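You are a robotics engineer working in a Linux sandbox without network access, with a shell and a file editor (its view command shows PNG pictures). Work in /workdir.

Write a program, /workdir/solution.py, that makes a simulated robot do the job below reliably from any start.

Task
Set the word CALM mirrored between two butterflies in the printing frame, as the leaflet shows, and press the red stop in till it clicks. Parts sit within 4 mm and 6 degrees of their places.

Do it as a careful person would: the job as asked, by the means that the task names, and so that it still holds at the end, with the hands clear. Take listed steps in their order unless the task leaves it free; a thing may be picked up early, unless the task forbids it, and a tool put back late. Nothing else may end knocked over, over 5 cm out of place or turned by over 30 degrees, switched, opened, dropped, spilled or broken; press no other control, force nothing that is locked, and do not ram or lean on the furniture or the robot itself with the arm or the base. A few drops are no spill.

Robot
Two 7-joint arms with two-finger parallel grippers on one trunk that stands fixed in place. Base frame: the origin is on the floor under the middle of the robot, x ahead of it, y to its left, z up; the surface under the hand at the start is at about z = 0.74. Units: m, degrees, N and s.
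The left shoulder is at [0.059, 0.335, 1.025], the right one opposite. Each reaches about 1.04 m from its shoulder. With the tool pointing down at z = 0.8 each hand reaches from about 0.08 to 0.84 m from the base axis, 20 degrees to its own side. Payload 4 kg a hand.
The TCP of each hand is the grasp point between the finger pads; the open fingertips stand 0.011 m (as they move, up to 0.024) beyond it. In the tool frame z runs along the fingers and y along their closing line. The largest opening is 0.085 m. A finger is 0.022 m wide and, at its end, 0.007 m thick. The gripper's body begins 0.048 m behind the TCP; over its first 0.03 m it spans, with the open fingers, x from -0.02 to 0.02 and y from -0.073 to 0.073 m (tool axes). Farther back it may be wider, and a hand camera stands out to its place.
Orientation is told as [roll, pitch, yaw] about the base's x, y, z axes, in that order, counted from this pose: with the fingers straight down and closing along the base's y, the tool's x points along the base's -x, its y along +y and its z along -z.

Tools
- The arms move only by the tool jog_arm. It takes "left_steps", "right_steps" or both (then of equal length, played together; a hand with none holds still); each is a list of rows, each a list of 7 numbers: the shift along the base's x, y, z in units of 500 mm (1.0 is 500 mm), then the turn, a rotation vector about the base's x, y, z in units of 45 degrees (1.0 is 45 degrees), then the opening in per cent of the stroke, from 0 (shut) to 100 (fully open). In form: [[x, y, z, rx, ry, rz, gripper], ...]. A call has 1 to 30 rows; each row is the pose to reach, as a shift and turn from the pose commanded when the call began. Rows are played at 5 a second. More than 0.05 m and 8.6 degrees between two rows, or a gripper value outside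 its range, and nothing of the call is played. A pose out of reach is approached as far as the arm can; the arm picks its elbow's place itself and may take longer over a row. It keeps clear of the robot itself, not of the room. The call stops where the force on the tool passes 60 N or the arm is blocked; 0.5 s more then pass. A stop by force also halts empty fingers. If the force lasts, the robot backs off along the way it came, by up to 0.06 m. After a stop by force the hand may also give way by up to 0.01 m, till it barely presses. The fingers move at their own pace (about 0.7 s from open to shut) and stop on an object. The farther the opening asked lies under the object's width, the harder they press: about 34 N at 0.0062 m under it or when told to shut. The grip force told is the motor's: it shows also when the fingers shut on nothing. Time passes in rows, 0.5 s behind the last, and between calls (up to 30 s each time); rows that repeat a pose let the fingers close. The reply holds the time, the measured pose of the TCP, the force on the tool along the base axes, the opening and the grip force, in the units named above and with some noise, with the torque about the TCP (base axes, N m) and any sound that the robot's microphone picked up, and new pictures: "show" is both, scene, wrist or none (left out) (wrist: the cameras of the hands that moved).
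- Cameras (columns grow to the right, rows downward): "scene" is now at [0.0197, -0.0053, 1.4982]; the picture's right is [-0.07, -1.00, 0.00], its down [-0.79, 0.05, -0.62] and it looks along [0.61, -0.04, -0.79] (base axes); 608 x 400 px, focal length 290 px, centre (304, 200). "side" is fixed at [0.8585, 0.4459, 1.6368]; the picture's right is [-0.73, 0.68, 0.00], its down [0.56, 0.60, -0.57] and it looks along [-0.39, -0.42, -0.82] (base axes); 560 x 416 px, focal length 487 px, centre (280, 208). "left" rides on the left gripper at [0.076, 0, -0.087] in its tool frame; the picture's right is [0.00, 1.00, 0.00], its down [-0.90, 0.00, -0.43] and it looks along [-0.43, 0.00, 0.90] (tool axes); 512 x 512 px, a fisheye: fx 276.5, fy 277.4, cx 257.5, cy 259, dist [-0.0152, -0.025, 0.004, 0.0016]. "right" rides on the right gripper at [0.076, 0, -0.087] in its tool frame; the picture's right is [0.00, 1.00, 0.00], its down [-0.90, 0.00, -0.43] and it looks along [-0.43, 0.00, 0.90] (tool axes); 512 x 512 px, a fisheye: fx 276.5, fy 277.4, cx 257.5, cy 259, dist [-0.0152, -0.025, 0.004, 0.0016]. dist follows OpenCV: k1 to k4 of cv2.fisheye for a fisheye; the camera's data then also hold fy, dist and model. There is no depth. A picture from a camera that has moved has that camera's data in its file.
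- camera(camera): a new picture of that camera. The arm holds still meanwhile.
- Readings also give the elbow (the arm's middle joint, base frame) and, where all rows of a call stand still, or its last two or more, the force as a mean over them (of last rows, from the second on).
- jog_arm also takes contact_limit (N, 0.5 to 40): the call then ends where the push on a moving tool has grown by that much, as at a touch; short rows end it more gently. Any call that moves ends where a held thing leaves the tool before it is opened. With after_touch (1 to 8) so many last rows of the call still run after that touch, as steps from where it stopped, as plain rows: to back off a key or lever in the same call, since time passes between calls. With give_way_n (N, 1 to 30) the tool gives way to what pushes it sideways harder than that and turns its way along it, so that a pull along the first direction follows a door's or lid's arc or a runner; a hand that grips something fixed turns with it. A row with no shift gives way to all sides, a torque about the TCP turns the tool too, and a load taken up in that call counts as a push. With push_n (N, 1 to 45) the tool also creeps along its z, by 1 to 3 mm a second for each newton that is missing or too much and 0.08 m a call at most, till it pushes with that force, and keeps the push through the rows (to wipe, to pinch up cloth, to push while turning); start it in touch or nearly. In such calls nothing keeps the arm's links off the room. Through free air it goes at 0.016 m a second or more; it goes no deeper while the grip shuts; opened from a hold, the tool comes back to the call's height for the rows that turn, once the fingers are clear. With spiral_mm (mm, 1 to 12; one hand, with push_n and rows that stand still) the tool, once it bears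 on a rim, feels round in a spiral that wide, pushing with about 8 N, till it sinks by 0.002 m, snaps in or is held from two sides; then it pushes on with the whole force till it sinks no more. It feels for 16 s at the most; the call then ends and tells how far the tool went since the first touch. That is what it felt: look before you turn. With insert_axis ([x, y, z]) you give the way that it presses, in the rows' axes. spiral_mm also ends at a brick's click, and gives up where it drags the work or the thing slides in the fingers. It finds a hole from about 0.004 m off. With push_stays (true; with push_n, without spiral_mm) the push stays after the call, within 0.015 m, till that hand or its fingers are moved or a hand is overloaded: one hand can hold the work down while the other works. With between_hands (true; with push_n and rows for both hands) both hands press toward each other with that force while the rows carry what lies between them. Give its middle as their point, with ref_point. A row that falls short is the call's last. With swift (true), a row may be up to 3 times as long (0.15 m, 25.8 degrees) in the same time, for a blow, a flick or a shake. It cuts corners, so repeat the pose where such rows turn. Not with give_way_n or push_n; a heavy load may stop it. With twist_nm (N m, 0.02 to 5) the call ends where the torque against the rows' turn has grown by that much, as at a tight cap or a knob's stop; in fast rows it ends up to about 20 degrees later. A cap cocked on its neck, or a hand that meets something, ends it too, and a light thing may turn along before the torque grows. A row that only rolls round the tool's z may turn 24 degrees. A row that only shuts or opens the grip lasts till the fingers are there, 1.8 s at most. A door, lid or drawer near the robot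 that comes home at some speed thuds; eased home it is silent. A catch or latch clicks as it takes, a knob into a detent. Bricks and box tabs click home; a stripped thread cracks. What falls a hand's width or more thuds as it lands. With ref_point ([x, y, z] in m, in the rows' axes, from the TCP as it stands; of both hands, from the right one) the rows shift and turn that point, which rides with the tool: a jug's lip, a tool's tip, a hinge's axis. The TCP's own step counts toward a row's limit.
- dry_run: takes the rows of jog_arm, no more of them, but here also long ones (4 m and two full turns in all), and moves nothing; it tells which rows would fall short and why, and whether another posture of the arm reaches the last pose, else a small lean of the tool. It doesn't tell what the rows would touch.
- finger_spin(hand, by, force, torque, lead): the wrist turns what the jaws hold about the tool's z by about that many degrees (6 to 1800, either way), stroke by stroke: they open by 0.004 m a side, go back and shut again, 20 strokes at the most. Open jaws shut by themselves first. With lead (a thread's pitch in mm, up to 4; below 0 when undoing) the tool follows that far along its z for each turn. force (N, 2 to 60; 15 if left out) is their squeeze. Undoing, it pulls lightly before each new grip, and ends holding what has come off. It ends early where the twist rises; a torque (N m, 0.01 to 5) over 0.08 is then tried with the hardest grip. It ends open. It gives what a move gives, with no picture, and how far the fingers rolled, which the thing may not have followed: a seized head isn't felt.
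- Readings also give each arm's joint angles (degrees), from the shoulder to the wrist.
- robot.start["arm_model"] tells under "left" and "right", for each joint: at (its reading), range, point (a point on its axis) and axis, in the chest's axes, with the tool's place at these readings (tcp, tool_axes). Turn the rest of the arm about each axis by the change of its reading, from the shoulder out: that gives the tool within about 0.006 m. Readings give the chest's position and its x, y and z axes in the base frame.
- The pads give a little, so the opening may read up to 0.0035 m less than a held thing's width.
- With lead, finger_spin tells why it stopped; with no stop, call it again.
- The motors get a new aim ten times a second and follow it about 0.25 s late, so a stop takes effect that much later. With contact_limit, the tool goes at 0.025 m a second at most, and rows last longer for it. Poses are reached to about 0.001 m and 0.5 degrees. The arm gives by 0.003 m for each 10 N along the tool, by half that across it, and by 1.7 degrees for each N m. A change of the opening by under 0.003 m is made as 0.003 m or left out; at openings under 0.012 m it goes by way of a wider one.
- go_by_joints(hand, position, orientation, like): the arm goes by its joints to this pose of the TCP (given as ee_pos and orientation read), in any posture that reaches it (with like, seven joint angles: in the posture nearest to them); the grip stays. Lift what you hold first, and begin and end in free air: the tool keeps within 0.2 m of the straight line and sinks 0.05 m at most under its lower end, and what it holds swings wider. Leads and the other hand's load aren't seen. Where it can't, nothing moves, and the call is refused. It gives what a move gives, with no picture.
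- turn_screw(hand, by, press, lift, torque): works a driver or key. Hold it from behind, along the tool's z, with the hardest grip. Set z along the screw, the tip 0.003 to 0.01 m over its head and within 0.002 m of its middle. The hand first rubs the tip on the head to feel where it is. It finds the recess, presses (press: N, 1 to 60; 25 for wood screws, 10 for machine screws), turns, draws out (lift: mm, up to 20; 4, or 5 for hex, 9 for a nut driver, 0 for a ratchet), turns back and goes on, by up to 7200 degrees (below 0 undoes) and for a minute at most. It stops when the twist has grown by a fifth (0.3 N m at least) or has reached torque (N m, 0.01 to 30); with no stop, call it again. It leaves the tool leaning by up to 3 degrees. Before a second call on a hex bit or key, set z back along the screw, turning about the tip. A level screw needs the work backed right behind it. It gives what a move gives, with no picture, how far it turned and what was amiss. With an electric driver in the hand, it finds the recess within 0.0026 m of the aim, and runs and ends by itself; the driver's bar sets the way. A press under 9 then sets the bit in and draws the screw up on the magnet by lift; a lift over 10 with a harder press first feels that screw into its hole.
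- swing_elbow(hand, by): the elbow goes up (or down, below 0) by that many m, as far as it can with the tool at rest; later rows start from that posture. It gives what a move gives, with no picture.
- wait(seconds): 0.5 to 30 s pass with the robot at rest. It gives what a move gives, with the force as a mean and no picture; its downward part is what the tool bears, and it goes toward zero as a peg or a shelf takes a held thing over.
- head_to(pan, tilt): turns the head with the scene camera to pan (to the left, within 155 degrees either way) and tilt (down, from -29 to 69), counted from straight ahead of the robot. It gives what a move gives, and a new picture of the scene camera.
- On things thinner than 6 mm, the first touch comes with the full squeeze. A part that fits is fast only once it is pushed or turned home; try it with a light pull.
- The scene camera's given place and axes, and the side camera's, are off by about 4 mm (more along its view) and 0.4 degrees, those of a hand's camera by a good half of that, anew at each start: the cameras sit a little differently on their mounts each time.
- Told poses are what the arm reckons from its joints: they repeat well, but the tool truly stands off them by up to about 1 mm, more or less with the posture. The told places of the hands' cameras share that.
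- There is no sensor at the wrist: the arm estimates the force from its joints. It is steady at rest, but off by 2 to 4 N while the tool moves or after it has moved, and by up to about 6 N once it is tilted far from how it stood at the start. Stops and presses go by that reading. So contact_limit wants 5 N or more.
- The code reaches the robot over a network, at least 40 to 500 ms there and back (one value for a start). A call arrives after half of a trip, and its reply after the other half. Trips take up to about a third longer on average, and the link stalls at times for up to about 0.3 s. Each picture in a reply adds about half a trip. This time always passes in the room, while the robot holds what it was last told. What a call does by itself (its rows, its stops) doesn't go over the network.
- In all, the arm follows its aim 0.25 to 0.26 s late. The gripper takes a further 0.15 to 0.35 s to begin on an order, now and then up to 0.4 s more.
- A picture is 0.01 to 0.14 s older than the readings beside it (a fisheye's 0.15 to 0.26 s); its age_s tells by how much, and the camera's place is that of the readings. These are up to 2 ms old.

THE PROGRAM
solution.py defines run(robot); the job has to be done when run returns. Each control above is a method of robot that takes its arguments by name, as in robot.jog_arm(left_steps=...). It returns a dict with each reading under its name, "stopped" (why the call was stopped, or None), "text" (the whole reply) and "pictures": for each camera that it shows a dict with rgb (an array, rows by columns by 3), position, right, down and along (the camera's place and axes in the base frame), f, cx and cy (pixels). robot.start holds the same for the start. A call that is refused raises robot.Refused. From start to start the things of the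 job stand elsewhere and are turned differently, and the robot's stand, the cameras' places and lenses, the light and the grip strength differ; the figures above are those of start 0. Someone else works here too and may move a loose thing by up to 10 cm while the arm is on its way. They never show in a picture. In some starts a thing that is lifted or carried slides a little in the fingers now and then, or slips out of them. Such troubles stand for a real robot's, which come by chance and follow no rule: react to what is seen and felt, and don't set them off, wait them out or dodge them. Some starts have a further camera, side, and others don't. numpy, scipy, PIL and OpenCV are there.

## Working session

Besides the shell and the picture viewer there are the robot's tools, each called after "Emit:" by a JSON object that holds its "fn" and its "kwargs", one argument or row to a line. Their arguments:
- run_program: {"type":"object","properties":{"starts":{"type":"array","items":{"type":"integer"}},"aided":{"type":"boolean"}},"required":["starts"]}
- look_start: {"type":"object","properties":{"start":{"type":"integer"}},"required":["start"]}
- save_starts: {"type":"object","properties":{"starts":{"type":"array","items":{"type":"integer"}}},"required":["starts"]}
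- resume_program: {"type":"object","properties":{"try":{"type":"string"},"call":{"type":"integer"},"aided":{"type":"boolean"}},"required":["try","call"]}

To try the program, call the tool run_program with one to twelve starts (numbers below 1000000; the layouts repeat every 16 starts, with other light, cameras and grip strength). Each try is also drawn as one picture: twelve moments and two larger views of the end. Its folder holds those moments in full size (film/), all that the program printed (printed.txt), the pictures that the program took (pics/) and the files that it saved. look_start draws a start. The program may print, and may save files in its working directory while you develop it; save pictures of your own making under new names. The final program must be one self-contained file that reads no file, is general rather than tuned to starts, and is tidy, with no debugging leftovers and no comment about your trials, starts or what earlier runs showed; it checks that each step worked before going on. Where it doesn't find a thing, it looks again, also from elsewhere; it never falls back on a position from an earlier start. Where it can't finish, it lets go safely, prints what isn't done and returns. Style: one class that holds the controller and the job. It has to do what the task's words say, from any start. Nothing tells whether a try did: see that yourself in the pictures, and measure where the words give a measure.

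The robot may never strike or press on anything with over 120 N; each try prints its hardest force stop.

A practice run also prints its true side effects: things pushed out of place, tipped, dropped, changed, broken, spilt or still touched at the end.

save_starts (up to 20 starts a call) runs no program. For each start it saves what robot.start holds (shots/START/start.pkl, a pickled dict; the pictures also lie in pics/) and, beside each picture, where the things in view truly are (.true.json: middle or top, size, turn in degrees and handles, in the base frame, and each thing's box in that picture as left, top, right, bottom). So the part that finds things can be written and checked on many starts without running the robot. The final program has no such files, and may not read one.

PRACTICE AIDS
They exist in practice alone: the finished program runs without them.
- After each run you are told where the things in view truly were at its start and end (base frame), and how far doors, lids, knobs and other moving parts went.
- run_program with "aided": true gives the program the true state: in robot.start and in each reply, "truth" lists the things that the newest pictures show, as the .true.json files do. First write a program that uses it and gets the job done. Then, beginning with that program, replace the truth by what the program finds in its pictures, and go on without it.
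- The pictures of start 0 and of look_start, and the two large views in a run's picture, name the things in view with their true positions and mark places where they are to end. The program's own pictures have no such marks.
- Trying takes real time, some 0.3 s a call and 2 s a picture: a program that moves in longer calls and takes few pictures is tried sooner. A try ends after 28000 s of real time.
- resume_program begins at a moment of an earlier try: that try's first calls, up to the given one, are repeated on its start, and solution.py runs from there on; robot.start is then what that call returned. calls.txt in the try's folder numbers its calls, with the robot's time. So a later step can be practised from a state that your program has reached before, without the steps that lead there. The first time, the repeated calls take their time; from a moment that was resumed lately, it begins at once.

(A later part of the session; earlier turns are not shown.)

```bash
cd /workdir && sed -n 1,400p p3_job.py
```

```text
# ---------------------------------------------------------------- the arm and the hand

def posture(hand, pose):
    """How an arm stands at a pose with its elbow up and a little out, and its strain (under 1 is within reach)."""
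    line = pose[:3, 3] - WRIST_TO_TCP * pose[:3, 2] - SHOULDER[hand]
    reach, level = np.linalg.norm(line), unit(np.array([-line[1], line[0], 0]))
    along = min((UPPER_ARM ** 2 - FOREARM ** 2 + reach ** 2) / (2 * reach), UPPER_ARM)
    aside = 0.94 * np.cross(unit(line), level) + 0.34 * SIDE[hand] * level
    forearm = unit(line - unit(line) * along - aside * np.sqrt(UPPER_ARM ** 2 - along ** 2))
    bend, roll = np.degrees(np.arccos(forearm @ pose[:3, 2])), -SIDE[hand] * heading(forearm @ pose[:3, :3])
    # The wrist should bend the way that the elbow does, or at least sideways.
    alike = unit(np.cross(aside, line)) @ unit(np.cross(forearm, pose[:3, 2]))
    ahead = bend * (alike + 0.2 * (1 - alike ** 2))
    limits = ((reach - 0.65) / 0.065, (0.38 - reach) / 0.08, (bend - 90) / 20, (32 - ahead) / 20, (abs(roll) - 135) / 35)
    return Record(roll=roll, strain=max(0, *limits))


def swing_path(hand, start, roll, goal, shift=0.04, angle=8):
    """Poses from start, where the wrist has that roll, to goal; they turn the way round that the wrist's stops allow."""
    ends = []
    for pose, wrist in ((start, roll), (goal, posture(hand, goal).roll)):
        lean = unit(np.cross(pose[:3, 2], Z)) * np.degrees(np.arccos(np.clip(-pose[2, 2], -1, 1)))
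        near = heading(pose[:3, 3] - SHOULDER[hand]) + SIDE[hand] * (145 - wrist)
        twist = heading(turn(-lean) @ -pose[:3, 0])
        ends.append(np.r_[pose[:3, 3], lean[:2], near + (twist - near + 180) % 360 - 180])
    change = ends[1] - ends[0]
    count = int(max(np.linalg.norm(change[:3]) / shift, (np.linalg.norm(change[3:5]) + abs(change[5])) / angle)) + 1
    return [rigid(turn((*at[3:5], 0)) @ turn(at[5] * Z) @ TOOL_DOWN, at[:3]) for at in np.linspace(*ends, count + 1)[1:]]


def straight_path(start, goal, shift, angle=4):
    way, rotation = goal[:3, 3] - start[:3, 3], turn_vector(goal[:3, :3] @ start[:3, :3].T)
    count = int(max(np.linalg.norm(way) / shift, np.linalg.norm(rotation) / angle)) + 1
    return [rigid(turn(rotation * k / count) @ start[:3, :3], start[:3, 3] + way * k / count) for k in range(1, count + 1)]


def shifted(pose, shift):
    return rigid(pose[:3, :3], pose[:3, 3] + shift)


def tilt(pose):
    return np.degrees(np.arccos(np.clip(pose[2, 2], -1, 1)))


def lies_flat(pose):
    return np.abs(pose[2, :3]).max() > np.cos(np.radians(6))


def levelled(pose):
    """The pose laid flat on one of its faces, if it nearly is."""
    up = max(np.vstack([pose[:3, :3].T, -pose[:3, :3].T]), key=lambda face: face[2])
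    return rigid(turn(np.degrees(np.cross(up, Z))) @ pose[:3, :3], pose[:3, 3]) if lies_flat(pose) else pose


@lru_cache(None)
def hand_points(gap):
    """Points on the outside of the fingers, the gripper's body, the wrist and the camera, with room to draw back."""
    finger = np.vstack([grid(np.linspace(-0.5, 0.5, 7) * FINGER_WIDTH, (gap / 2, gap / 2 + thick * MM), [tip_length(gap) - back * MM])
                        for back, thick in ((0, 7), (4, 7), (8, 8), (14, 10), (20, 14), (30, 20), (45, 28))])
    body = grid((-0.02, 0.02), np.linspace(-0.073, 0.073, 11), (-0.048, -0.063, -0.078))
    wrist = [(x, y, z) for x, y in arc(0, 0, 0.047, 0.047, 0, 330, 12) for z in np.linspace(-0.078, -0.38, 8)]
    camera = CAMERA_AT + grid((-0.025, 0, 0.022), (-0.03, -0.01, 0.01, 0.03), (0.012, -0.03, -0.07))
    return np.vstack([finger, finger * (1, -1, 1), body, wrist, camera])


def grip_width(kind, closing):
    return abs(closing) @ (WIDTH[kind], DEPTH, TYPE_HEIGHT)


def grip_pose(kind, closing, approach, tip):
    """The tool's pose in a part's axes, with the middle between its fingertips at tip."""
    return rigid(np.array([np.cross(closing, approach), closing, approach]).T, tip - approach * tip_length(grip_width(kind, closing)))


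def twins(kind, pose, axes=(Z,)):
    """The pose and, for the stop, those that look the same: half a turn round these axes."""
    return [pose] + [pose @ rigid(turn(180 * axis)) for axis in axes if kind not in GLYPHS]


def box_of(part):
    return part.pose, half_size(part.kind) + Z * relief(part.kind) / 2


# ---------------------------------------------------------------- the job

class Typesetter:
    """Moves the robot and does the job.  A step that doesn't work raises RuntimeError."""

    def __init__(self, robot):
        self.robot, self.reading = robot, robot.start
        self.hand, self.held = "left", None
        self.aim = {hand: self.measured(hand) for hand in SIDE}
        self.opening = dict.fromkeys(SIDE, STROKE)
        self.mount, self.drift = {}, {hand: [] for hand in SIDE}
        self.frame, self.leaflet, self.shelf, self.board = None, None, None, None
        self.overview, self.parts, self.line, self.missed = [], [], [], []
        self.stop_top, self.clicked = np.zeros(3), False

    # ------------------------------------------------------------ moving

    def call(self, control, **arguments):
        """Runs one of the robot's controls and listens for a click."""
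        reply = getattr(self.robot, control)(**arguments)
        self.clicked |= any(sound in str(reply.get("heard")) for sound in ("snap", "click"))
        return reply

    def measured(self, hand):
        roll, pitch, yaw = self.reading[hand + "_orientation"]
        return rigid(turn(yaw * Z) @ turn(pitch * Y) @ turn(roll * X) @ TOOL_DOWN, self.reading[hand + "_ee_pos"])

    @property
    def tool(self):
        return self.measured(self.hand)

    @property
    def gap(self):
        return self.reading[self.hand + "_finger_gap"]

    def rows(self, hand, poses):
        start = self.aim[hand]
        rows = [np.r_[(pose[:3, 3] - start[:3, 3]) / 0.5, turn_vector(pose[:3, :3] @ start[:3, :3].T) / 45, 100 * self.opening[hand] / STROKE]
                for pose in poses]
        return {hand + "_steps": [row.tolist() for row in rows]}

    def play(self, poses, **limits):
        """Takes the hand through these poses and tells whether something stopped it."""
        for first in range(0, len(poses), 20):
            chunk = poses[first:first + 20]
            self.reading = self.call("jog_arm", **self.rows(self.hand, chunk), **limits)
            stopped = self.reading["stopped"]
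            self.aim[self.hand] = self.tool if stopped else chunk[-1]
            if self.held and (self.gap < self.held.width - 0.005 or "left the tool" in str(stopped)):
                kind = self.held.kind
                self.release()
                self.parts[-1].pose[2, 3] = self.ground(self.parts[-1].pose[:3, 3]) + TYPE_HEIGHT / 2
                raise RuntimeError(f"the {kind} slipped out of the fingers")
            if stopped:
                return True
        return False

    def move(self, goal, step=0.015, **limits):
        """A short straight move; tells whether something stopped it."""
        return self.play(straight_path(self.aim[self.hand], goal, step), **limits)

    def nudge(self, way, step=0.015, **limits):
        return self.move(shifted(self.aim[self.hand], way), step, **limits)

    def route(self, goal):
        """A way to a pose, over all that lies on the table and clear of the leaflet and the shelf."""
        start, roll, points = self.aim[self.hand], self.reading[self.hand + "_joint angles"][6], hand_points(STROKE)
        for detour in ((0, 0, 0), (-0.06, 0, 0), (0, -0.06, 0), (-0.12, 0, 0), (-0.12, -0.12, 0), (-0.2, 0, 0)):
            stops = [shifted(pose, detour + Z * max(0, TABLE + 0.073 - carry(pose, points)[:, 2].min())) for pose in (start, goal)]
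            over = swing_path(self.hand, stops[0], roll, stops[1])
            if all(box_distance(carry(pose, points), *box).min() > 0.01 for pose in over[:-1] for box in (self.leaflet, self.shelf) if box):
                break
        return straight_path(start, stops[0], 0.04) + over + straight_path(stops[1], goal, 0.04)

    def travel(self, goal):
        """Goes to a pose in free air and comes to rest there."""
        for _ in range(2):
            if self.play(self.route(goal) + [goal] * 2):
                break
            if np.linalg.norm(self.tool[:3, 3] - goal[:3, 3]) < 0.006:
                return
            self.aim[self.hand] = self.tool
        self.unwind()
        raise RuntimeError(f"the {self.hand} hand didn't get where it was sent")

    def unwind(self):
        """Takes an arm that is stuck to its parking place by its joints, into a posture like its first."""
        self.nudge(max(0, TABLE + 0.2 - self.tool[2, 3]) * Z)
        self.call("swing_elbow", hand=self.hand, by=0.3)
        self.reading = self.call("go_by_joints", hand=self.hand, position=list(PARKING[self.hand]), orientation=[0, 0, 0],
                                 like=list(self.robot.start[self.hand + "_joint angles"]))
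        self.aim[self.hand] = self.tool

    def can_reach(self, hand, goals):
        """Asks the robot whether a hand can go through these poses."""
        poses, start, roll = [], self.aim[hand], self.reading[hand + "_joint angles"][6]
        for goal in goals:
            poses += swing_path(hand, start, roll, goal, 0.5, 70)
            start, roll = goal, posture(hand, goal).roll
        reply = self.call("dry_run", **self.rows(hand, poses))
        note("dry", hand, reply["text"])  #dev
        return "every row is in reach" in reply["text"]

    def set_fingers(self, opening):
        self.opening[self.hand] = opening
        self.play([self.aim[self.hand]] * 2)

    def park(self):
        self.opening[self.hand] = STROKE
        self.travel(rigid(TOOL_DOWN, PARKING[self.hand]))

    def use(self, hand):
        if hand != self.hand:
            self.park()
            self.hand = hand

    def clearance(self, pose, gap, ground, beside=None):
        """How far the hand at a pose stays from the ground and from all known things but one."""
        points = carry(pose, hand_points(gap))
        boxes = [(shifted(self.frame, -Z * FRAME_HEIGHT / 2), np.r_[FRAME_HALF, FRAME_HEIGHT / 2]), self.leaflet, self.shelf, self.board]
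        boxes += [box_of(part) for part in self.parts + self.set_parts()
                  if part is not beside and np.linalg.norm(part.pose[:3, 3] - pose[:3, 3]) < 0.2]
        return min(points[:, 2].min() - ground, *(box_distance(points, *box).min() for box in boxes if box))

    # ------------------------------------------------------------ looking

    def snap(self):
        """A view from the hand's camera, in the axes of the arm's readings."""
        view = make_view(self.call("camera", camera=self.hand)["pictures"][self.hand], self.mount.get(self.hand, np.eye(4)), self.gap)
        self.drift[self.hand].append(self.tool[:3, 3] - view.tool[:3, 3])
        drift = np.median(self.drift[self.hand][-12:], 0)
        view.pose, view.tool = shifted(view.pose, drift), shifted(view.tool, drift)
        keep(view, self)  #dev
        return view

    def viewpoint(self, hand, point, twist, distance, beyond=0.0):
        """A pose that has the point that far ahead of the fingers, leaning outward if need be; None if there is none."""
        for lean in (0, 10, 20, 30):
            axes = turn(lean * unit(np.cross(point - SHOULDER[hand], Z))) @ turn(twist * Z) @ TOOL_DOWN
            pose = rigid(axes, point - axes @ (-beyond, 0, distance))
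            if posture(hand, pose).strain < 0.85 and self.clearance(pose, STROKE, TABLE + 0.03) > 0.012:
                return pose
        return None

    def look_at(self, point, twists, count, distance=0.08, beyond=0.0):
        """Views of a point, with the hand turned to the first so many of these twists that it can reach."""
        views = []
        for twist in twists:
            pose = self.viewpoint(self.hand, point, twist, distance, beyond)
            if pose is not None and len(views) < count:
                self.opening[self.hand] = STROKE
                self.travel(pose)
                views.append(self.snap())
        return views

    def easy_twists(self, point, *offsets):
        """Twists counted from the one that has the camera nearly under the forearm."""
        return [heading(point - SHOULDER[self.hand]) + SIDE[self.hand] * offset for offset in offsets]

    def nearer_hand(self, point):
        return min(SIDE, key=lambda hand: np.linalg.norm(point - SHOULDER[hand]) - 0.08 * (hand == self.hand))

    def set_parts(self):
        return [Record(kind=kind, pose=self.frame @ self.seat(index)) for index, kind in enumerate(self.line)]

    def covers(self):
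        """The boxes that may hide a loose part: the parts that are set, the frame's four walls and the leaflet."""
        boxes = [(pose, half - 0.7 * MM) for pose, half in map(box_of, self.set_parts())]
        for axis, side in itertools.product(np.eye(2), (1, -1)):
            middle, half = side * axis * (FRAME_HALF + SLOT_HALF) / 2, FRAME_HALF - axis * (FRAME_HALF + SLOT_HALF) / 2
            boxes.append((self.frame @ rigid(origin=np.r_[middle, -FRAME_HEIGHT / 2]), np.r_[half, FRAME_HEIGHT / 2 - 0.5 * MM]))
        return boxes + [self.leaflet]

    def ground(self, point):
        """About how high the foot of a part lies there: on the table or a board, or on the frame or in its slot."""
        on_frame = (np.abs(carry(inverse(self.frame), point)[:2]) < FRAME_HALF).all()
        return self.frame[2, 3] - SLOT_DEPTH / 2 if on_frame else TABLE + BOARD_HEIGHT / 2

    def find_scene(self):
        """Finds the frame, the leaflet and the shelf roughly with the head's camera."""
        pan, nod = self.reading["head pan, tilt"]
        for more_pan, more_nod in ((0, 0), (0, -12), (20, 0), (-20, 0)):
            view = make_view(self.call("head_to", pan=pan + more_pan, tilt=nod + more_nod)["pictures"]["scene"])
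            frame, frame_score = scan_frame(view, TABLE, np.arange(0.3, 0.95, 0.004), np.arange(-0.5, 0.5, 0.004))
            leaflet, leaflet_score = scan_leaflet(view, TABLE, np.arange(0.55, 1.1, 0.005), np.arange(-0.5, 0.5, 0.005))
            note("scene", frame[:3, 3], heading(frame[:, 0]), frame_score, leaflet[:3, 3], heading(leaflet[:, 0]), leaflet_score)  #dev
            if frame_score > 0.7 and leaflet_score > 0.55:
                half = np.hypot(1, LEAFLET_LEAN) * LEAFLET_HEIGHT / 2
                leaflet = leaflet @ rigid(turn(-np.degrees(np.arctan(LEAFLET_LEAN)) * X)) @ rigid(origin=Z * half)
                self.frame, self.leaflet = frame, (leaflet, np.array([LEAFLET_HALF + 0.01, 0.006, half + 0.01]))
                self.shelf = rigid(origin=(SHELF_FRONT, scan_table_end(view, TABLE), TABLE) + SHELF_HALF * (1, 1, 0)), SHELF_HALF
                note("shelf", self.shelf[0][1, 3] - SHELF_HALF[1])  #dev
                return
        raise RuntimeError("the frame and the leaflet weren't found")

    def refit_frame(self, views):
        """Brings the frame's pose up to date, also if it was moved; tells whether the views show it."""
        start, steps = self.frame, np.arange(-0.14, 0.14, 0.003)
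        for reaches in ((4, 3, 2, 1.5, 1.5), (12, 8, 5, 3, 2, 1.5, 1.5)):
            covers = [(start @ inverse(self.frame) @ pose, half) for pose, half in map(box_of, self.set_parts())]
            if self.held:
                covers += [(view.tool @ self.held.pose, half_size(self.held.kind) + MM) for view in views]
            level = rigid(turn(heading(start[:, 0]) * Z), (*start[:2, 3], TABLE + FRAME_HEIGHT))
            pose = fit_pose(views, "frame", level, reaches, (8, 8, 0.5, 0.02, 0.02, 5), covers)
            score = support(views, "frame", pose, covers).all
            note("frame", pose[:3, 3] * 1000, heading(pose[:, 0]), score)  #dev
            if score > 0.62:
                self.frame = pose
                return True
            start = scan_frame(views[0], TABLE, self.frame[0, 3] + steps, self.frame[1, 3] + steps)[0]
        return False

    def add_part(self, found):
        """Takes the best of these fits that is good and shows a thing not yet known into the list of loose parts.

        A block on its face shows only its size; if that is about right, it is the one that is being set.
        """
        note("  found", [describe(fit) for fit in found[:2]])  #dev
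        wanted = LINE[len(self.line)]
        for fit in sorted(found, key=lambda fit: -fit.score - 0.05 * (fit.kind == wanted and tilt(fit.pose) > 150)):
            new = all(np.linalg.norm(fit.pose[:3, 3] - part.pose[:3, 3]) > 0.017 for part in self.parts + self.set_parts())
            good = fit.score > (0.45 if lies_flat(fit.pose) and not fit.read else 0.57)
            if new and good and box_distance(fit.pose[:3, 3], *self.leaflet) > 0.008:
                fit.pose = levelled(fit.pose)
                self.parts.append(fit)
                return

    def update_parts(self, views, centre, radius, least=0.2):
        """Brings the list of loose parts up to date as far as the views show them round a centre."""
        def shown(point):
            near = np.linalg.norm((point - centre)[:2]) < radius
            return [view for view in views if near and in_sight(view, project(view, point + 0.012 * grid((-1, 1), (-1, 1), [0]))).all()]

        known, covers = [part for part in self.parts if shown(part.pose[:3, 3])], self.covers()
        self.parts = [part for part in self.parts if not shown(part.pose[:3, 3])]
        for part in known:
            spot = part.pose[:3, 3]
            fit = judge(shown(spot), part.kind, fit_pose(shown(spot), part.kind, part.pose, covers=covers), covers)
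            self.add_part([fit] if fit.read and fit.score > 0.7 else search_parts(shown(spot), spot, self.ground(spot), WIDTH, covers))
        steps = np.arange(-radius - 0.04, radius + 0.04, 0.002)
        masks = [(shifted(self.frame, -0.008 * Z), np.r_[FRAME_HALF + 0.004, 0.014]), (self.leaflet[0], self.leaflet[1] + 0.012)]
        for spot in find_spots(views, TABLE, centre[0] + steps, centre[1] + steps, masks + covers, least)[:20]:
            if shown(spot) and all(np.linalg.norm((spot - part.pose[:3, 3])[:2]) > 0.022 for part in self.parts):
                self.add_part(search_parts(shown(spot), spot, self.ground(spot), WIDTH, covers))

    def search_frame(self, kind):
        """Looks for a part on the frame and close beside it, where it doesn't stand out from the ground."""
        self.use(self.nearer_hand(self.frame[:3, 3]))
        views = self.look_at(self.frame[:3, 3], self.easy_twists(self.frame[:3, 3], 20, 200, 110, 65, 155, 245), 3, 0.11)
        if views and self.refit_frame(views):
            spots = carry(self.frame, 0.032 * grid(range(-4, 5), range(-2, 3), [0]))
            found = [fit for spot in spots for fit in search_parts(views, spot, self.ground(spot), [kind], self.covers())]
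            self.add_part(found)

    def survey(self, hand, stations, least=0.2):
        """Looks over one side of the table from above; the first time, this also tells how the hand's camera sits."""
        self.use(hand)
        views = []
        for ahead, aside, twist in stations:
            point = np.array([ahead, self.frame[1, 3] + SIDE[hand] * aside, TABLE])
            point[1] = np.clip(point[1], -0.55, self.shelf[0][1, 3] - SHELF_HALF[1] - 0.14)
            views += self.look_at(point, self.easy_twists(point, twist, twist + 30, twist + 60), 1, 0.19)
        if hand not in self.mount:
            mount, score = fit_mount(views)
            note("mount", hand, mount[:3, 3] * 1000, score)  #dev
            if score < 0.4:
                raise RuntimeError(f"the {hand} camera doesn't show the fingers")
            self.mount[hand] = mount
            for view in views:
                view.pose = view.pose @ mount
        self.refit_frame(views)
        self.update_parts(views, np.array([0.6, self.frame[1, 3] + SIDE[hand] * 0.27, 0]), 0.36, least)
        self.overview = self.overview[-6:] + views

    def nearest_part(self, point, radius):
        near = [part for part in self.parts if np.linalg.norm((part.pose[:3, 3] - point)[:2]) < radius]
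        return min(near, key=lambda part: np.linalg.norm(part.pose[:3, 3] - point), default=None)

    def inspect(self, point):
        """Looks closely at what lies at a point, from all round if its glyph isn't seen at once."""
        self.use(self.nearer_hand(point))
        views = self.look_at(point, self.easy_twists(point, 20, 110, 200, 65, 155, 245), 2)
        self.update_parts(views, point, 0.1)
        for twist in self.easy_twists(point, 170, 230, 280, 110, 60, 10):
            part = self.nearest_part(point, 0.025)
            if part is None or part.read:
                break
            more = self.look_at(part.pose[:3, 3], [twist], 1, 0.055, 0.035)
            views = views[-3:] + more
            if more:
                self.update_parts(views, part.pose[:3, 3], 0.02)
        self.board = find_board(views, np.r_[point[:2], TABLE])
        note("inspected", self.nearest_part(point, 0.025) and describe(self.nearest_part(point, 0.025)), self.board and (self.board[0][:3, 3] - point, self.board[1], heading(self.board[0][:, 0])))  #dev
        return self.nearest_part(point, 0.025)

    def locate(self, kind, place):
        """A loose part of that kind, freshly seen from close by."""
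        searches = [partial(self.search_frame, kind)]
        searches += [partial(self.survey, hand, stations, 0.14) for stations in SURVEYS[1:] + SURVEYS[:1]
                     for hand in sorted(SIDE, key=lambda hand: hand != self.hand)]
        tried = []
        for _ in range(25):
            likely = [part for part in self.parts if part.kind == kind or not part.read]
            likely = [part for part in likely if sum(np.linalg.norm(part.pose[:3, 3] - point) < 0.015 for point in tried) < 1 + (part.kind == kind)]
            if likely:
                tried.append(min(likely, key=lambda part: np.linalg.norm(part.pose[:3, 3] - place) + (part.kind != kind) + (not part.read)).pose[:3, 3])
                part = self.inspect(tried[-1])
                if part and part.kind == kind:
                    return part
            elif searches:
                searches.pop(0)()
        raise RuntimeError(f"the {kind} wasn't found")

    # ------------------------------------------------------------ planning
```

```bash
cd /workdir && sed -n 400,800p p3_job.py
```

```text
    def seat(self, index=None):
        """Where a part of the line belongs (the next one, if none is named), in the frame's axes."""
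        index = len(self.line) if index is None else index
        half = half_size(LINE[index])
        return rigid(origin=(sum(WIDTH[kind] for kind in LINE[:index]) + half[0] - SLOT_HALF[0], 0, half[2] - SLOT_DEPTH))

    def poses_of(self, part):
        """The poses that a part may be in, with the stop's top at the end where it is thought to be."""
        poses = twins(part.kind, part.pose, (X, Y, Z))
        return [pose for pose in poses if pose[:3, 2] @ self.stop_top > 0.3] or poses

    def opening_for(self, tool, width, part):
        """The opening with which the fingers get round a part, and what its narrowness costs; None if they don't."""
        shut = self.clearance(tool, width, TABLE, part)
        for cost, extra in enumerate((0.018, 0.012, 0.008, 0.005)):
            least = (1.9 - 0.3 * cost) * MM
            if shut > least and self.clearance(tool, width + extra, TABLE, part) > least:
                return width + extra, 0.3 * cost
        return None

    def plans_to_set(self, part, poses):
        """The ways to take a part by its top, between front and back, straight to its place."""
        half, seat, plans = half_size(part.kind), self.frame @ self.seat(), []
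        for pose, flip, pitch in itertools.product(poses, (1, -1), (0, -10, 10, -20, 20, -30, 30)):
            lean = np.radians(pitch)
            depth = 2 * half[2] - SLOT_DEPTH - max(0.002, FINGER_WIDTH / 2 * abs(np.sin(lean)))
            beside = FINGER_WIDTH / 2 / np.cos(lean) + depth * max(np.tan(-lean), 0) + 0.002 - half[0]
            grip = grip_pose(part.kind, flip * Y, turn(pitch * Y) @ -Z, np.array([max(beside, 0), 0, half[2] - depth]))
            if tilt(pose) > 40 or (pose @ grip)[2, 2] > -0.7:
                continue
            for hand in SIDE:
                strain = max(posture(hand, pose @ grip).strain, posture(hand, seat @ grip).strain)
                clear = strain < 1 and box_distance(carry(seat @ grip, hand_points(DEPTH)), *self.leaflet).min() > 0.008
                opening = clear and self.opening_for(pose @ grip, DEPTH, part)
                if opening:
                    cost = 2 * strain ** 2 + (pitch / 20) ** 2 + opening[1] + 0.3 * (hand != self.hand)
                    plans.append(Record(hand=hand, pose=pose, grip=grip, width=DEPTH, opening=opening[0], goal=seat, to_frame=True, cost=cost))
        return sorted(plans, key=lambda plan: plan.cost)

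    def bare_spots(self, part):
        """Spots on the near side of the table where a part can be set down, the best first."""
        spots = []
        for x, y in grid(np.arange(0.40, 0.57, 0.04), self.frame[1, 3] + np.arange(-0.2, 0.21, 0.05)):
            spot = np.array([x, y, TABLE])
            room = min([box_distance(spot, self.frame, np.r_[FRAME_HALF, FRAME_HEIGHT])]
                       + [np.linalg.norm(spot - other.pose[:3, 3]) - 0.02 for other in self.parts if other is not part])
            if room > 0.05:
                spots.append((10 * clutter(self.overview, spot) - 10 * min(room, 0.1) + 2 * abs(y), spot))
        return [spot for _, spot in sorted(spots, key=lambda pair: pair[0])]

    def resting_places(self, part):
        """Poses in which a part can be set down, each with the cost of getting it to its place from there."""
        places = []
        for (index, spot), face, yaw in itertools.product(enumerate(self.bare_spots(part)[:2]), FACES, range(0, 360, 30)):
            up = turn(face)[2].round()
            pose = rigid(turn(yaw * Z) @ turn(face), spot + Z * (abs(up) @ half_size(part.kind)))
            if up[2] > 0:
                later = self.plans_to_set(Record(kind=part.kind), twins(part.kind, pose))
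                cost = later[0].cost if later else 9
            else:
                side = X if up[2] else up
                grips = [grip_pose(part.kind, flip * np.cross(side, Z), -unit(side + Z * (1 + 2 * up[2])), 0 * Z) for flip in (1, -1)]
                cost = 10 - 10 * up[2] + 2 * min(posture(hand, pose @ grip).strain for hand in SIDE for grip in grips) ** 2
            places.append(Record(pose=pose, up=up, cost=cost + 0.3 * index))
        return places

    def best_place(self, hand, grip, places, part):
        """The cheapest of these places at which a hand with that grip can set a part down, and its cost."""
        options = [(place.cost + 2 * strain ** 2, place.pose) for place in places
                   if grip[:3, 2] @ place.up < -0.49 and (strain := posture(hand, place.pose @ grip).strain) < 1]
        return next(((cost, pose) for cost, pose in sorted(options, key=lambda option: option[0])
                     if self.clearance(pose @ grip, 0.05, TABLE - 0.02, part) > 2 * MM), None)

    def firm_grip(self, part, pose, closing, approach, up):
        """The grip from that direction that has most of the pads on a part, and has room both now and with that face up."""
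        half, across = half_size(part.kind), np.cross(closing, approach)
        axes, width = np.array([across, closing, approach]), grip_width(part.kind, closing)
        on_face = abs(closing) * Z * relief(part.kind) / 2
        tips = on_face + grid((0, -4, 4, -8, 8), [0], range(6, -9, -2)) * MM @ axes
        corners = tips[:, None] + grid((-FINGER_WIDTH / 2, FINGER_WIDTH / 2), (-width / 2 - 0.012, width / 2 + 0.012), [0]) @ axes
        pads = tips[:, None] + grid(np.linspace(-0.01, 0.01, 11), [0], np.linspace(-0.019, -0.001, 10)) @ axes
        share = (np.abs(pads) < half).all(2).mean(1)
        usable = (share > 0.17) & (carry(pose, corners)[..., 2].min(1) > TABLE + 0.003) & ((corners @ up).min(1) > 0.003 - abs(up) @ half)
        for index in sorted(np.flatnonzero(usable), key=lambda index: 15 * abs(tips[index] @ across) - share[index]):
            grip = grip_pose(part.kind, closing, approach, tips[index])
            opening = self.opening_for(pose @ grip, width, part)
            if opening:
                cost = 0.5 / share[index] + opening[1] + on_face.any()
                return Record(pose=pose, grip=grip, width=width, opening=opening[0], to_frame=False, cost=cost)
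        return None

    def plans_to_stage(self, part, poses):
        """The ways to set a part down on a bare spot, turned so that it is nearer to going into the frame."""
        places, plans = self.resting_places(part), []
        ways = (X, -X, Y, -Y, Z, -Z)
        for pose, closing, pitch, up in itertools.product(poses, ways, range(0, 360, 15), ways):
            approach = turn(pitch * closing) @ np.roll(closing, 1)
            if abs(closing @ pose[2, :3]) < 0.5 and approach @ pose[2, :3] < -0.49 and approach @ up < -0.49:
                plan = self.firm_grip(part, pose, closing, approach, up)
                for hand in SIDE if plan else ():
                    strain = posture(hand, pose @ plan.grip).strain
                    place = strain < 1 and self.best_place(hand, plan.grip, [place for place in places if place.up @ up > 0], part)
                    if place:
                        cost = plan.cost + place[0] + 2 * strain ** 2 + 0.3 * (hand != self.hand)
                        plans.append(Record(**{**vars(plan), "hand": hand, "goal": place[1], "cost": cost}))
        return sorted(plans, key=lambda plan: plan.cost)

    def choose_plan(self, part):
        """The best plan that is in reach and whose grip hasn't just missed."""
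        for planner in (self.plans_to_set, self.plans_to_stage)[0 if part.read else 1:]:
            plans = [plan for plan in planner(part, self.poses_of(part))
                     if not any(np.allclose(plan.pose @ plan.grip, tool, atol=0.12) for tool in self.missed)]
            for plan in plans[:8]:
                self.use(plan.hand)
                if self.can_reach(plan.hand, [plan.pose @ plan.grip, plan.goal @ plan.grip]):
                    note("plan", plan.hand, plan.to_frame, plan.cost, plan.opening, "grip", plan.grip[:3, 1], plan.grip[:3, 2], plan.grip[:3, 3] * 1000, plan.goal[:3, 3], plan.goal[2, :3])  #dev
                    return plan
        self.missed = []
        raise RuntimeError(f"no hand can take the {part.kind}")

    # ------------------------------------------------------------ handling

    def pick(self, part, plan):
        """Takes a part after a last look at it from two places, and lifts it."""
        before = plan.pose @ plan.grip @ rigid(origin=-0.045 * Z)
        beside = max((before @ rigid(origin=(0, side * 0.05, -0.015)) for side in (1, -1)),
                     key=lambda pose: min(self.clearance(pose, plan.opening, TABLE) / 0.015, 1) - posture(self.hand, pose).strain / 3)
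        self.opening[self.hand], views = plan.opening, []
        for pose in (beside, before) if self.clearance(beside, plan.opening, TABLE) > 0.008 else (before,):
            self.travel(pose)
            views.append(self.snap())
        pose = fit_pose(views, part.kind, plan.pose, leeway=(5, 5, 5, 5, 5, 5), covers=self.covers())
        pose = fit_pose(views, part.kind, levelled(pose), (2, 1.5), (5, 5, 5, 0.1, 0.1, 0.1), self.covers())
        last = judge(views[-1:], part.kind, pose, self.covers())
        note("last look", describe(last), (pose[:3, 3] - plan.pose[:3, 3]) * 1000)  #dev
        if last.score < 0.38 or np.linalg.norm(pose[:3, 3] - plan.pose[:3, 3]) > 0.006:
            raise RuntimeError(f"the {part.kind} isn't where it was")
        goal = pose @ plan.grip
        if (self.move(goal @ rigid(origin=-0.012 * Z), 0.005, contact_limit=7)
                or self.nudge(goal[:3, 3] - self.tool[:3, 3], 0.003, contact_limit=7)):
            raise RuntimeError(f"the fingers met something on their way round the {part.kind}")
        self.set_fingers(0.0)
        if not -0.0045 < self.gap - plan.width < 0.002:
            raise RuntimeError(f"the fingers didn't close on the {part.kind}")
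        self.parts = [other for other in self.parts if other is not part]
        between = carry(inverse(self.tool), pose[:3, 3]) * (1, 0, 1) + Y * inverse(plan.grip)[1, 3]
        note("gripped", (between - inverse(plan.grip)[:3, 3]) * 1000, self.gap * 1000)  #dev
        self.held = Record(kind=part.kind, pose=rigid(plan.grip[:3, :3].T, between), width=plan.width)
        self.nudge(0.04 * Z, 0.008)

    def refit_held(self, view):
        """Finds how the part sits in the fingers now, and tells whether it was seen there."""
        kind, held = self.held.kind, view.tool @ self.held.pose
        closing, upright = np.abs(self.held.pose[1, :3]), np.abs(held[2, :3])

        def fit(shift, pitch, leeway, swing):
            start = rigid(turn(pitch * view.tool[:3, 1]) @ held[:3, :3], held[:3, 3] + shift * MM)
            leeway = np.r_[0.5 * closing + leeway * (1 - closing), 0.05 + swing * closing]
            return judge([view], kind, fit_pose([view], kind, start, (8, 5, 3, 2, 1.5, 1.5), leeway))

        sunk = max((fit(-drop * Z, 0, 0.2 + 2 * upright, 0) for drop in (0, 4)), key=lambda fit: fit.score)
        swung = max((fit(view.tool[:3, :3] @ shift, pitch, 5, 10) for shift in (0 * Z, 5 * Z, 5 * X, -5 * X) for pitch in (0, -12, 12)),
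                    key=lambda fit: fit.score)
        apart = inverse(sunk.pose) @ swung.pose
        differs = np.linalg.norm(apart[:3, 3]) > 0.005 or np.linalg.norm(turn_vector(apart[:3, :3])) > 5.5
        best = swung if swung.score > sunk.score + (0.07 if differs else 0.22) else sunk
        for f in (sunk, swung): moved = inverse(view.tool) @ f.pose; note("held", f is best, f.score, (moved[:3, 3] - self.held.pose[:3, 3]) * 1000, turn_vector(moved[:3, :3] @ self.held.pose[:3, :3].T))  #dev
        if best.score > 0.45:
            self.held.pose = inverse(view.tool) @ best.pose
        return best.score > 0.45

    def release(self):
        """Counts the held part among the loose ones again, where it is now."""
        part, self.held = Record(kind=self.held.kind, pose=self.tool @ self.held.pose, score=0, read=True), None
        self.parts.append(part)
        if part.kind == "stop":
            self.stop_top = part.pose[:3, 2]

    def let_go(self):
        """Opens the fingers a little and draws them off whatever is between them."""
        if self.held:
            self.release()
        self.set_fingers(min(self.gap + 0.012, STROKE))
        self.nudge(0.015 * Z - 0.02 * self.tool[:3, 2], 0.008)

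    def put_down(self, goal):
        """Sets the held part down on the table, by touch."""
        self.travel(shifted(goal, 0.04 * Z) @ inverse(self.held.pose))
        self.refit_held(self.snap())
        tool = goal @ inverse(self.held.pose)
        if self.move(shifted(tool, 0.012 * Z), 0.005, contact_limit=7):
            self.parts.append(Record(kind="butterfly", pose=goal, score=0, read=False))
            raise RuntimeError(f"something is in the way of the {self.held.kind}")
        touched = self.move(shifted(tool, -0.006 * Z), 0.001, contact_limit=5)
        note("put down", touched, (self.tool[:3, 3] - tool[:3, 3]) * 1000)  #dev
        self.let_go()

    def put_aside(self):
        """Sets the held part down on a bare spot, after something has gone wrong."""
        self.nudge(0.03 * Z, 0.005)
        part = Record(kind=self.held.kind)
        place = self.best_place(self.hand, inverse(self.held.pose), self.resting_places(part), part)
        if place is None:
            self.lower()
        else:
            self.put_down(place[1])

    def lower(self):
        """Sets the held part down on whatever lies under it."""
        self.nudge((TABLE - self.tool[2, 3]) * Z, 0.003, contact_limit=5)
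        self.let_go()

    def insert(self):
        """Lowers the held part into the slot, slides it up to its neighbour and lets go."""
        kind, seat = self.held.kind, self.seat()
        hover = shifted(self.frame @ seat, 0.05 * Z) @ inverse(self.held.pose)
        overlook = shifted(hover, (self.frame[:3, 3] - hover[:3, 3] - 0.04 * hover[:3, 0]) * (1, 1, 0) + 0.02 * Z)
        views = []
        if posture(self.hand, overlook).strain < 1 and self.clearance(overlook, DEPTH, TABLE) > 0.012:
            self.travel(overlook)
            views.append(self.snap())
            self.refit_frame(views)
        self.travel(shifted(self.frame @ seat, 0.032 * Z) @ inverse(self.held.pose))
        views.append(self.snap())
        if not self.refit_held(views[-1]):
            raise RuntimeError(f"the {kind} wasn't seen in the fingers")
        if not self.refit_frame(views):
            raise RuntimeError("the frame wasn't seen")
        seat = self.frame @ seat

        def off_seat():
            return carry(inverse(seat), (self.tool @ self.held.pose)[:3, 3])

        def go(way, step, **limits):
            return self.nudge(seat[:3, :3] @ way, step, **limits)

        lowest = max(0, self.frame[2, 3] - carry(seat @ inverse(self.held.pose), hand_points(DEPTH))[:, 2].min())
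        entry = np.array([0 if kind == "stop" else 0.003, 0, SLOT_DEPTH + 0.002])
        self.move(seat @ rigid(origin=(0.0035, 0, 0.028)) @ inverse(self.held.pose), 0.004)
        if go(np.array([0.0035, 0, SLOT_DEPTH + 0.005]) - off_seat(), 0.003, contact_limit=7):
            raise RuntimeError(f"the {kind} met something over the slot")
        for along, aside in ((0, 0), (0, 0), (-1, 1), (-1, -1), (0, 2), (0, -2)):
            note("above", off_seat() * 1000, "lowest", lowest * 1000)  #dev
            go((entry + np.array([along, aside, 0]) * MM - off_seat()) * (0.9, 0.8, 1), 0.001, contact_limit=7)
            note("entry", off_seat() * 1000)  #dev
            stopped = go((lowest + 0.0025 - off_seat()[2]) * Z, 0.001, contact_limit=8)
            note("lowered", stopped, off_seat() * 1000)  #dev
            if off_seat()[2] < SLOT_DEPTH - 0.004:
                break
            go((SLOT_DEPTH + 0.005 - off_seat()[2]) * Z, 0.002)
        else:
            raise RuntimeError(f"the {kind} didn't go into the slot")
        if kind == "stop":
            go((0.002 - off_seat()[0]) * X, 0.001)
        else:
            go((-0.002 - off_seat()[0]) * X, 0.001)
            note("slid", off_seat() * 1000)  #dev
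            go(0.001 * X, 0.001)
        stopped = go(-0.004 * Z, 0.001, contact_limit=5)
        note("seated", stopped, off_seat() * 1000)  #dev
        self.let_go()

    def sits(self, index, views):
        """Whether the views show a part of the line in its place, the right way round."""
        kind, seat, covers = LINE[index], self.frame @ self.seat(index), self.covers()
        covers = covers[:index] + covers[index + (index < len(self.line)):]
        fit = judge(views, kind, fit_pose(views, kind, seat, leeway=(3, 0.5, 0.5, 0.5, 0.5, 0.5), covers=covers), covers)
        off = inverse(seat) @ fit.pose
        note("sits", index, describe(fit), off[:3, 3] * 1000, turn_vector(off[:3, :3]))  #dev
        return fit.score > (0.55 if kind in GLYPHS else 0.45) and np.linalg.norm(off[:3, 3] - X * MM) < 0.0035 and np.linalg.norm(turn_vector(off[:3, :3])) < 5

    def check_seat(self, index, first_views):
        """Looks at a part of the line, from more sides if need be; raises if it isn't in its place."""
        point = (self.frame @ self.seat(index))[:3, 3]
        more = (self.look_at(point, [twist], 1) for twist in self.easy_twists(point, 20, 110, 200, 65, 155))
        for views in filter(None, itertools.chain([first_views], more)):
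            self.refit_frame(views)
            if self.sits(index, views):
                return
        raise RuntimeError(f"the {LINE[index]} doesn't sit in its place")

    def pressing_pose(self):
        """The hand and the pose that put the lowest edge of the shut fingertips on the stop's top."""
        top = carry(self.frame, np.array([SLOT_HALF[0] - 0.008, 0, TYPE_HEIGHT - SLOT_DEPTH]))
        tips = grid((-FINGER_WIDTH / 2, FINGER_WIDTH / 2), (-0.007, 0.007), [tip_length(0)])
        options = []
        for hand, twist, lean in itertools.product(SIDE, range(0, 360, 90), (0, 10, 20, 30, 40)):
            axes = turn(lean * unit(np.cross(top - SHOULDER[hand], Z))) @ self.frame[:3, :3] @ turn(twist * Z) @ TOOL_DOWN
            corners = tips @ axes.T
            pose = rigid(axes, top - corners[corners[:, 2] < corners[:, 2].min() + 0.001].mean(0))
            strain = posture(hand, pose).strain
            if strain < 1 and box_distance(carry(pose, hand_points(0)), *self.leaflet).min() > 0.01:
                options.append((2 * strain ** 2 + (lean / 15) ** 2 + 0.3 * (hand != self.hand) + 0.3 * (twist % 180 == 0), hand, pose))
        if not options:
            raise RuntimeError("no hand can press the stop")
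        return min(options, key=lambda option: option[0])[1:]

    def press_stop(self):
        """Presses on the stop, harder and harder till it clicks; tells whether the fingertips stayed on it."""
        hand, pose = self.pressing_pose()
        self.use(hand)
        self.opening[hand] = 0.0
        self.travel(shifted(pose, 0.025 * Z))
        self.nudge(pose[:3, 3] - self.tool[:3, 3] + 0.008 * Z, 0.004, contact_limit=7)
        self.nudge(pose[:3, 3] - self.tool[:3, 3] - 0.006 * Z, 0.001, contact_limit=5)
        # The arm yields outward under a push, so a way that leans toward the shoulder presses straight down.
        way = unit(0.3 * unit((SHOULDER[hand] - pose[:3, 3]) * (1, 1, 0)) - Z)
        for force in (10, 16, 22, 30):
            stayed = np.linalg.norm(self.tool[:3, 3] - pose[:3, 3]) < 0.006
            if stayed and not self.clicked:
                self.play([self.aim[hand]] * 6, push_n=force, insert_axis=way.tolist())
                note("press", force, (self.tool[:3, 3] - pose[:3, 3]) * 1000, self.clicked)  #dev
        self.nudge(-0.065 * way, 0.008)
        self.aim[hand] = self.tool
        return stayed

    # ------------------------------------------------------------ the steps

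    def advance(self):
        """Brings the next part a step on: to a better place on the table, or into the frame for good."""
        index = len(self.line)
        note("=====", LINE[index], self.reading["time"])  #dev
        part = self.locate(LINE[index], (self.frame @ self.seat())[:3, 3])
        plan = self.choose_plan(part)
        self.missed.append(plan.pose @ plan.grip)
        self.pick(part, plan)
        self.missed = []
        if not plan.to_frame:
            self.put_down(plan.goal)
            return
        self.clicked = False
        self.insert()
        self.opening[self.hand] = STROKE
        self.travel(shifted(self.aim[self.hand], 0.02 * Z))
        self.check_seat(index, [self.snap()])
        if part.kind == "stop":
            for _ in range(3):
                if self.clicked or self.press_stop():
                    break
            if not self.clicked:
                self.stop_top = -Z
                raise RuntimeError("the stop doesn't click this way up")
        self.parts.pop()
        self.line.append(part.kind)

    def set_next(self):
        """Gets the next part into the frame, beginning anew when a step goes wrong."""
        count, troubles = len(self.line), 0
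        for _ in range(20):
            try:
                if self.held:
                    self.put_aside()
                self.advance()
            except (RuntimeError, self.robot.Refused) as trouble:
                print(f"Trying again: {trouble}.")
                note("TROUBLE", trouble)  #dev
                troubles += 1
                if troubles > 7:
                    break
                if not self.held:
                    self.let_go()
            if len(self.line) > count:
                return
        raise RuntimeError(f"the {LINE[count]} couldn't be set")

    def check_line(self):
        views = self.look_at(self.frame[:3, 3], self.easy_twists(self.frame[:3, 3], 20, 110, 200, 65, 155), 2, 0.11)
        for index in range(len(LINE)):
            self.check_seat(index, views)

    def clear_hands(self):
        """Sets down what is still held and takes the hand away."""
        for step in (self.put_aside, self.lower, self.park):
            try:
                if bool(self.held) != (step == self.park):
                    step()
            except (RuntimeError, self.robot.Refused) as trouble:
                print(f"While clearing the hands: {trouble}.")

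    def run(self):
        try:
            self.park()
            self.use("right")
            self.park()
            self.find_scene()
            for hand in ("right", "left"):
                self.survey(hand, SURVEYS[0])
            note("parts", *["\n   " + describe(part) for part in self.parts])  #dev
            while len(self.line) < len(LINE):
                self.set_next()
            self.check_line()
            print("The line is set and the stop has clicked.")
        except (RuntimeError, self.robot.Refused) as trouble:
            print(f"Not done: {trouble}. Still to be set: {', '.join(LINE[len(self.line):]) or 'nothing'}.")
            note("GIVE UP", trouble)  #dev
        self.clear_hands()


def run(robot):
    Typesetter(robot).run()
```

```bash
cd /workdir && cat p4_dev.py lg.sh && grep -n -B14 -A8 "didn't get where" runs/024_start26/log.txt | cut -c1-330
```

```text
import pickle, time as _time, traceback
np.set_printoptions(precision=2, suppress=True, linewidth=220)
_LOG, _VIEWS, _NOW, _TRUTH = [], [], [0.0, 0], [None]
def note(*a):
    _LOG.append(f"[{_NOW[1]} {_NOW[0]:.0f}s] " + " ".join(f"{x:.3f}" if isinstance(x, float) else str(x) for x in a))
def describe(f):
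    R = f.pose[:3, :3]
    return f"{f.kind} {f.score:.2f}{'*' if f.read else ''} {f.pose[:3, 3] * 1000} yaw {heading(R[:, 0]):.1f} tilt {tilt(f.pose):.0f}"
def keep(view, job):
    _VIEWS.append(dict(view=view, call=_NOW[1], hand=job.hand, frame=job.frame, held=job.held and dict(vars(job.held)), line=len(job.line), truth=_TRUTH[0]))
    note("snap", len(_VIEWS) - 1)
class _Spy:
    def __init__(self, robot):
        self._r = robot; self.start = robot.start; self.Refused = robot.Refused
    def __getattr__(self, name):
        f = getattr(self._r, name)
        def call(**kw):
            r = f(**kw); _NOW[1] += 1; _NOW[0] = r.get("time", _NOW[0])
            _TRUTH[0] = r.get("truth")
            if r.get("heard"): note("HEARD", r["heard"])
            if name == "jog_arm":
                h = "left" if "left_steps" in kw else "right"
                extra = [l for l in r["text"].split("\n") if not l.startswith(("left", "right", "time", "chest", "head"))]
                note("   .", h[0], len(kw[h + "_steps"]), {k: v for k, v in kw.items() if "steps" not in k} or "", np.array(r[h + "_ee_pos"]) * 1000, np.array(r[h + "_orientation"]),
                     "F", np.array(r[h + "_ft_force"]), "gap %.1f" % (r[h + "_finger_gap"] * 1000), "q", np.round(r[h + "_joint angles"]).astype(int)[3:], "E", np.array(r[h + "_elbow"]), r["stopped"] or "", " | ".join(extra)[:400])
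            return r
        return call
_run = run
def run(robot):
    t0 = _time.process_time()
    try:
        _run(_Spy(robot))
    except Exception:
        note(traceback.format_exc()); print(traceback.format_exc()[-600:])
    print("time", _NOW, "cpu", round(_time.process_time() - t0))
    open("log.txt", "w").write("\n".join(_LOG))
    for d in _VIEWS:
        v = dict(vars(d["view"])); v.pop("open", None); v["image"] = v["image"].astype(np.uint8); d["view"] = v
    pickle.dump(_VIEWS, open("views.pkl", "wb"))
#!/bin/bash
# lg.sh run [pattern-to-drop]
grep -v "${2:-   \. \|found\|snap\|dry\|^   \|frame}" runs/$1/log.txt | cut -c1-${W:-170}
207-[118 231s] snap 31
208-[119 233s]    . r 6  [431.7 290.5 814.2] [ -2.  -30.9   9.8] F [ 0.5 -0.6 -0.1] gap 48.3 q [58 68 66 86] E [ 0.27 -0.01  1.21]  
209-[120 233s] snap 32
210-[120 233s] last look A 0.84* [466.65 295.34 754.82] yaw -170.1 tilt 20 [-0.97  0.46  0.82]
211-[121 235s]    . r 7 {'contact_limit': 7} [447.6 293.  786.8] [ -2.2 -29.8  10.2] F [ 1.2 -1.4 -0.4] gap 48.3 q [55 67 64 89] E [ 0.28 -0.01  1.18]  
212-[122 237s]    . r 4 {'contact_limit': 7} [454.9 294.2 777. ] [ -2.2 -29.8  10.2] F [ 1.6 -0.3  0. ] gap 48.3 q [54 68 63 89] E [ 0.28 -0.01  1.18]  
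213-[123 238s]    . r 2  [454.7 294.2 777.6] [ -2.1 -29.9  10.2] F [ 1.6 -0.3  0.1] gap 30.1 q [54 68 63 89] E [ 0.28 -0.01  1.18]  
214-[123 238s] gripped [0.64 0.   0.25] 30.100
215-[124 240s]    . r 6  [454.4 294.3 788.2] [ -2.1 -29.8  10.2] F [ 1.  -0.5 -2.7] gap 30.1 q [54 67 64 90] E [ 0.28 -0.01  1.18]  
216-[125 241s]    . r 20  [454.4 294.3 788. ] [ -2.1 -29.9  10.2] F [ 1.  -0.5 -2.8] gap 30.1 q [54 67 64 90] E [ 0.28 -0.01  1.18]  
217-[126 242s]    . r 6  [456.1 288.  788.8] [ -2.7 -29.7   8.6] F [ 1.   0.3 -1.4] gap 30.1 q [53 66 65 89] E [ 0.28 -0.01  1.18]  
218-[127 243s]    . r 20  [456.3 288.1 789.1] [ -2.6 -29.6   8.6] F [ 1.4 -0.2 -1.5] gap 30.1 q [53 66 65 89] E [ 0.28 -0.01  1.18]  
219-[128 243s]    . r 7  [456.3 288.  789. ] [ -2.6 -29.6   8.6] F [ 1.4 -0.3 -1.5] gap 30.1 q [53 66 65 89] E [ 0.28 -0.01  1.18]  
220-[129 244s]    . r 11  [456.3 288.  789.1] [ -2.6 -29.6   8.6] F [ 1.4 -0.3 -1.5] gap 30.1 q [53 66 65 89] E [ 0.28 -0.01  1.18]  
221:[131 252s] TROUBLE the right hand didn't get where it was sent
222-[132 254s]    . r 7  [ 380.1 -360.1 1030.2] [-0.1  0.1 -0.3] F [ 0.3 -0.8 -2. ] gap 30.1 q [104  31  80 147] E [ 0.12 -0.53  1.39]  
223-[133 260s]    . r 20  [398.2 -62.3 867.4] [  -4.9   -6.3 -142. ] F [ 0.3 -0.8  0.1] gap 30.1 q [ 97  14  57 -12] E [ 0.3  -0.27  1.36]  
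224-[134 262s]    . r 8  [403.1  15.7 815.3] [  -0.1  -10.1 -179.6] F [ 1.1 -0.8 -1.1] gap 30.1 q [ 87   7  56 -48] E [ 0.32 -0.18  1.32]  
225-[135 262s] snap 33
226-[135 262s] held True 0.803 [ 0.65 -0.    3.6 ] [ 0.  0. -0.]
227-[135 262s] held False 0.819 [ 0.53 -0.01  3.9 ] [ 0.    0.59 -0.  ]
228-[136 264s]    . r 5 {'contact_limit': 7} [403.5  15.5 790.8] [  -0.1  -10.1 -179.6] F [ 0.9 -0.3 -0.1] gap 30.1 q [ 88   8  53 -48] E [ 0.33 -0.18  1.31]  
229-[137 268s]    . r 19 {'contact_limit': 5} [403.8  15.8 779.7] [  -0.1  -10.1 -179.6] F [0.8 0.5 0.8] gap 30.1 q [ 88   8  52 -48] E [ 0.34 -0.17  1.3 ] stopped in row 16 (right hand): the force on the tool changed by as much as was asked; the commanded pose now lies on the row's line, as far along as the tool got stopped in 
```

```bash
cd /workdir && grep -h TROUBLE runs/024*/log.txt | sort | uniq -c; python3 -c "import pyflakes; print(pyflakes.__version__)"; python3 -c "import pylint"; python3 --version
```

```text
      1 [126 289s] TROUBLE the A slipped out of the fingers
      1 [131 252s] TROUBLE the right hand didn't get where it was sent
      1 [146 333s] TROUBLE the A slipped out of the fingers
      1 [205 377s] TROUBLE the stop isn't where it was
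      1 [210 357s] TROUBLE the stop slipped out of the fingers
      1 [245 466s] TROUBLE the stop slipped out of the fingers
      1 [265 512s] TROUBLE the stop slipped out of the fingers
      1 [283 561s] TROUBLE the stop doesn't click this way up
      1 [287 573s] TROUBLE the stop doesn't click this way up
      1 [288 538s] TROUBLE the stop doesn't click this way up
      1 [307 590s] TROUBLE the stop doesn't click this way up
      1 [36 87s] TROUBLE the butterfly slipped out of the fingers
      1 [98 224s] TROUBLE the L slipped out of the fingers
Python 3.13.15Traceback (most recent call last):
  File "<string>", line 1, in <module>
    import pyflakes; print(pyflakes.__version__)
    ^^^^^^^^^^^^^^^
ModuleNotFoundError: No module named 'pyflakes'
Traceback (most recent call last):
  File "<string>", line 1, in <module>
    import pylint
ModuleNotFoundError: No module named 'pylint'
```

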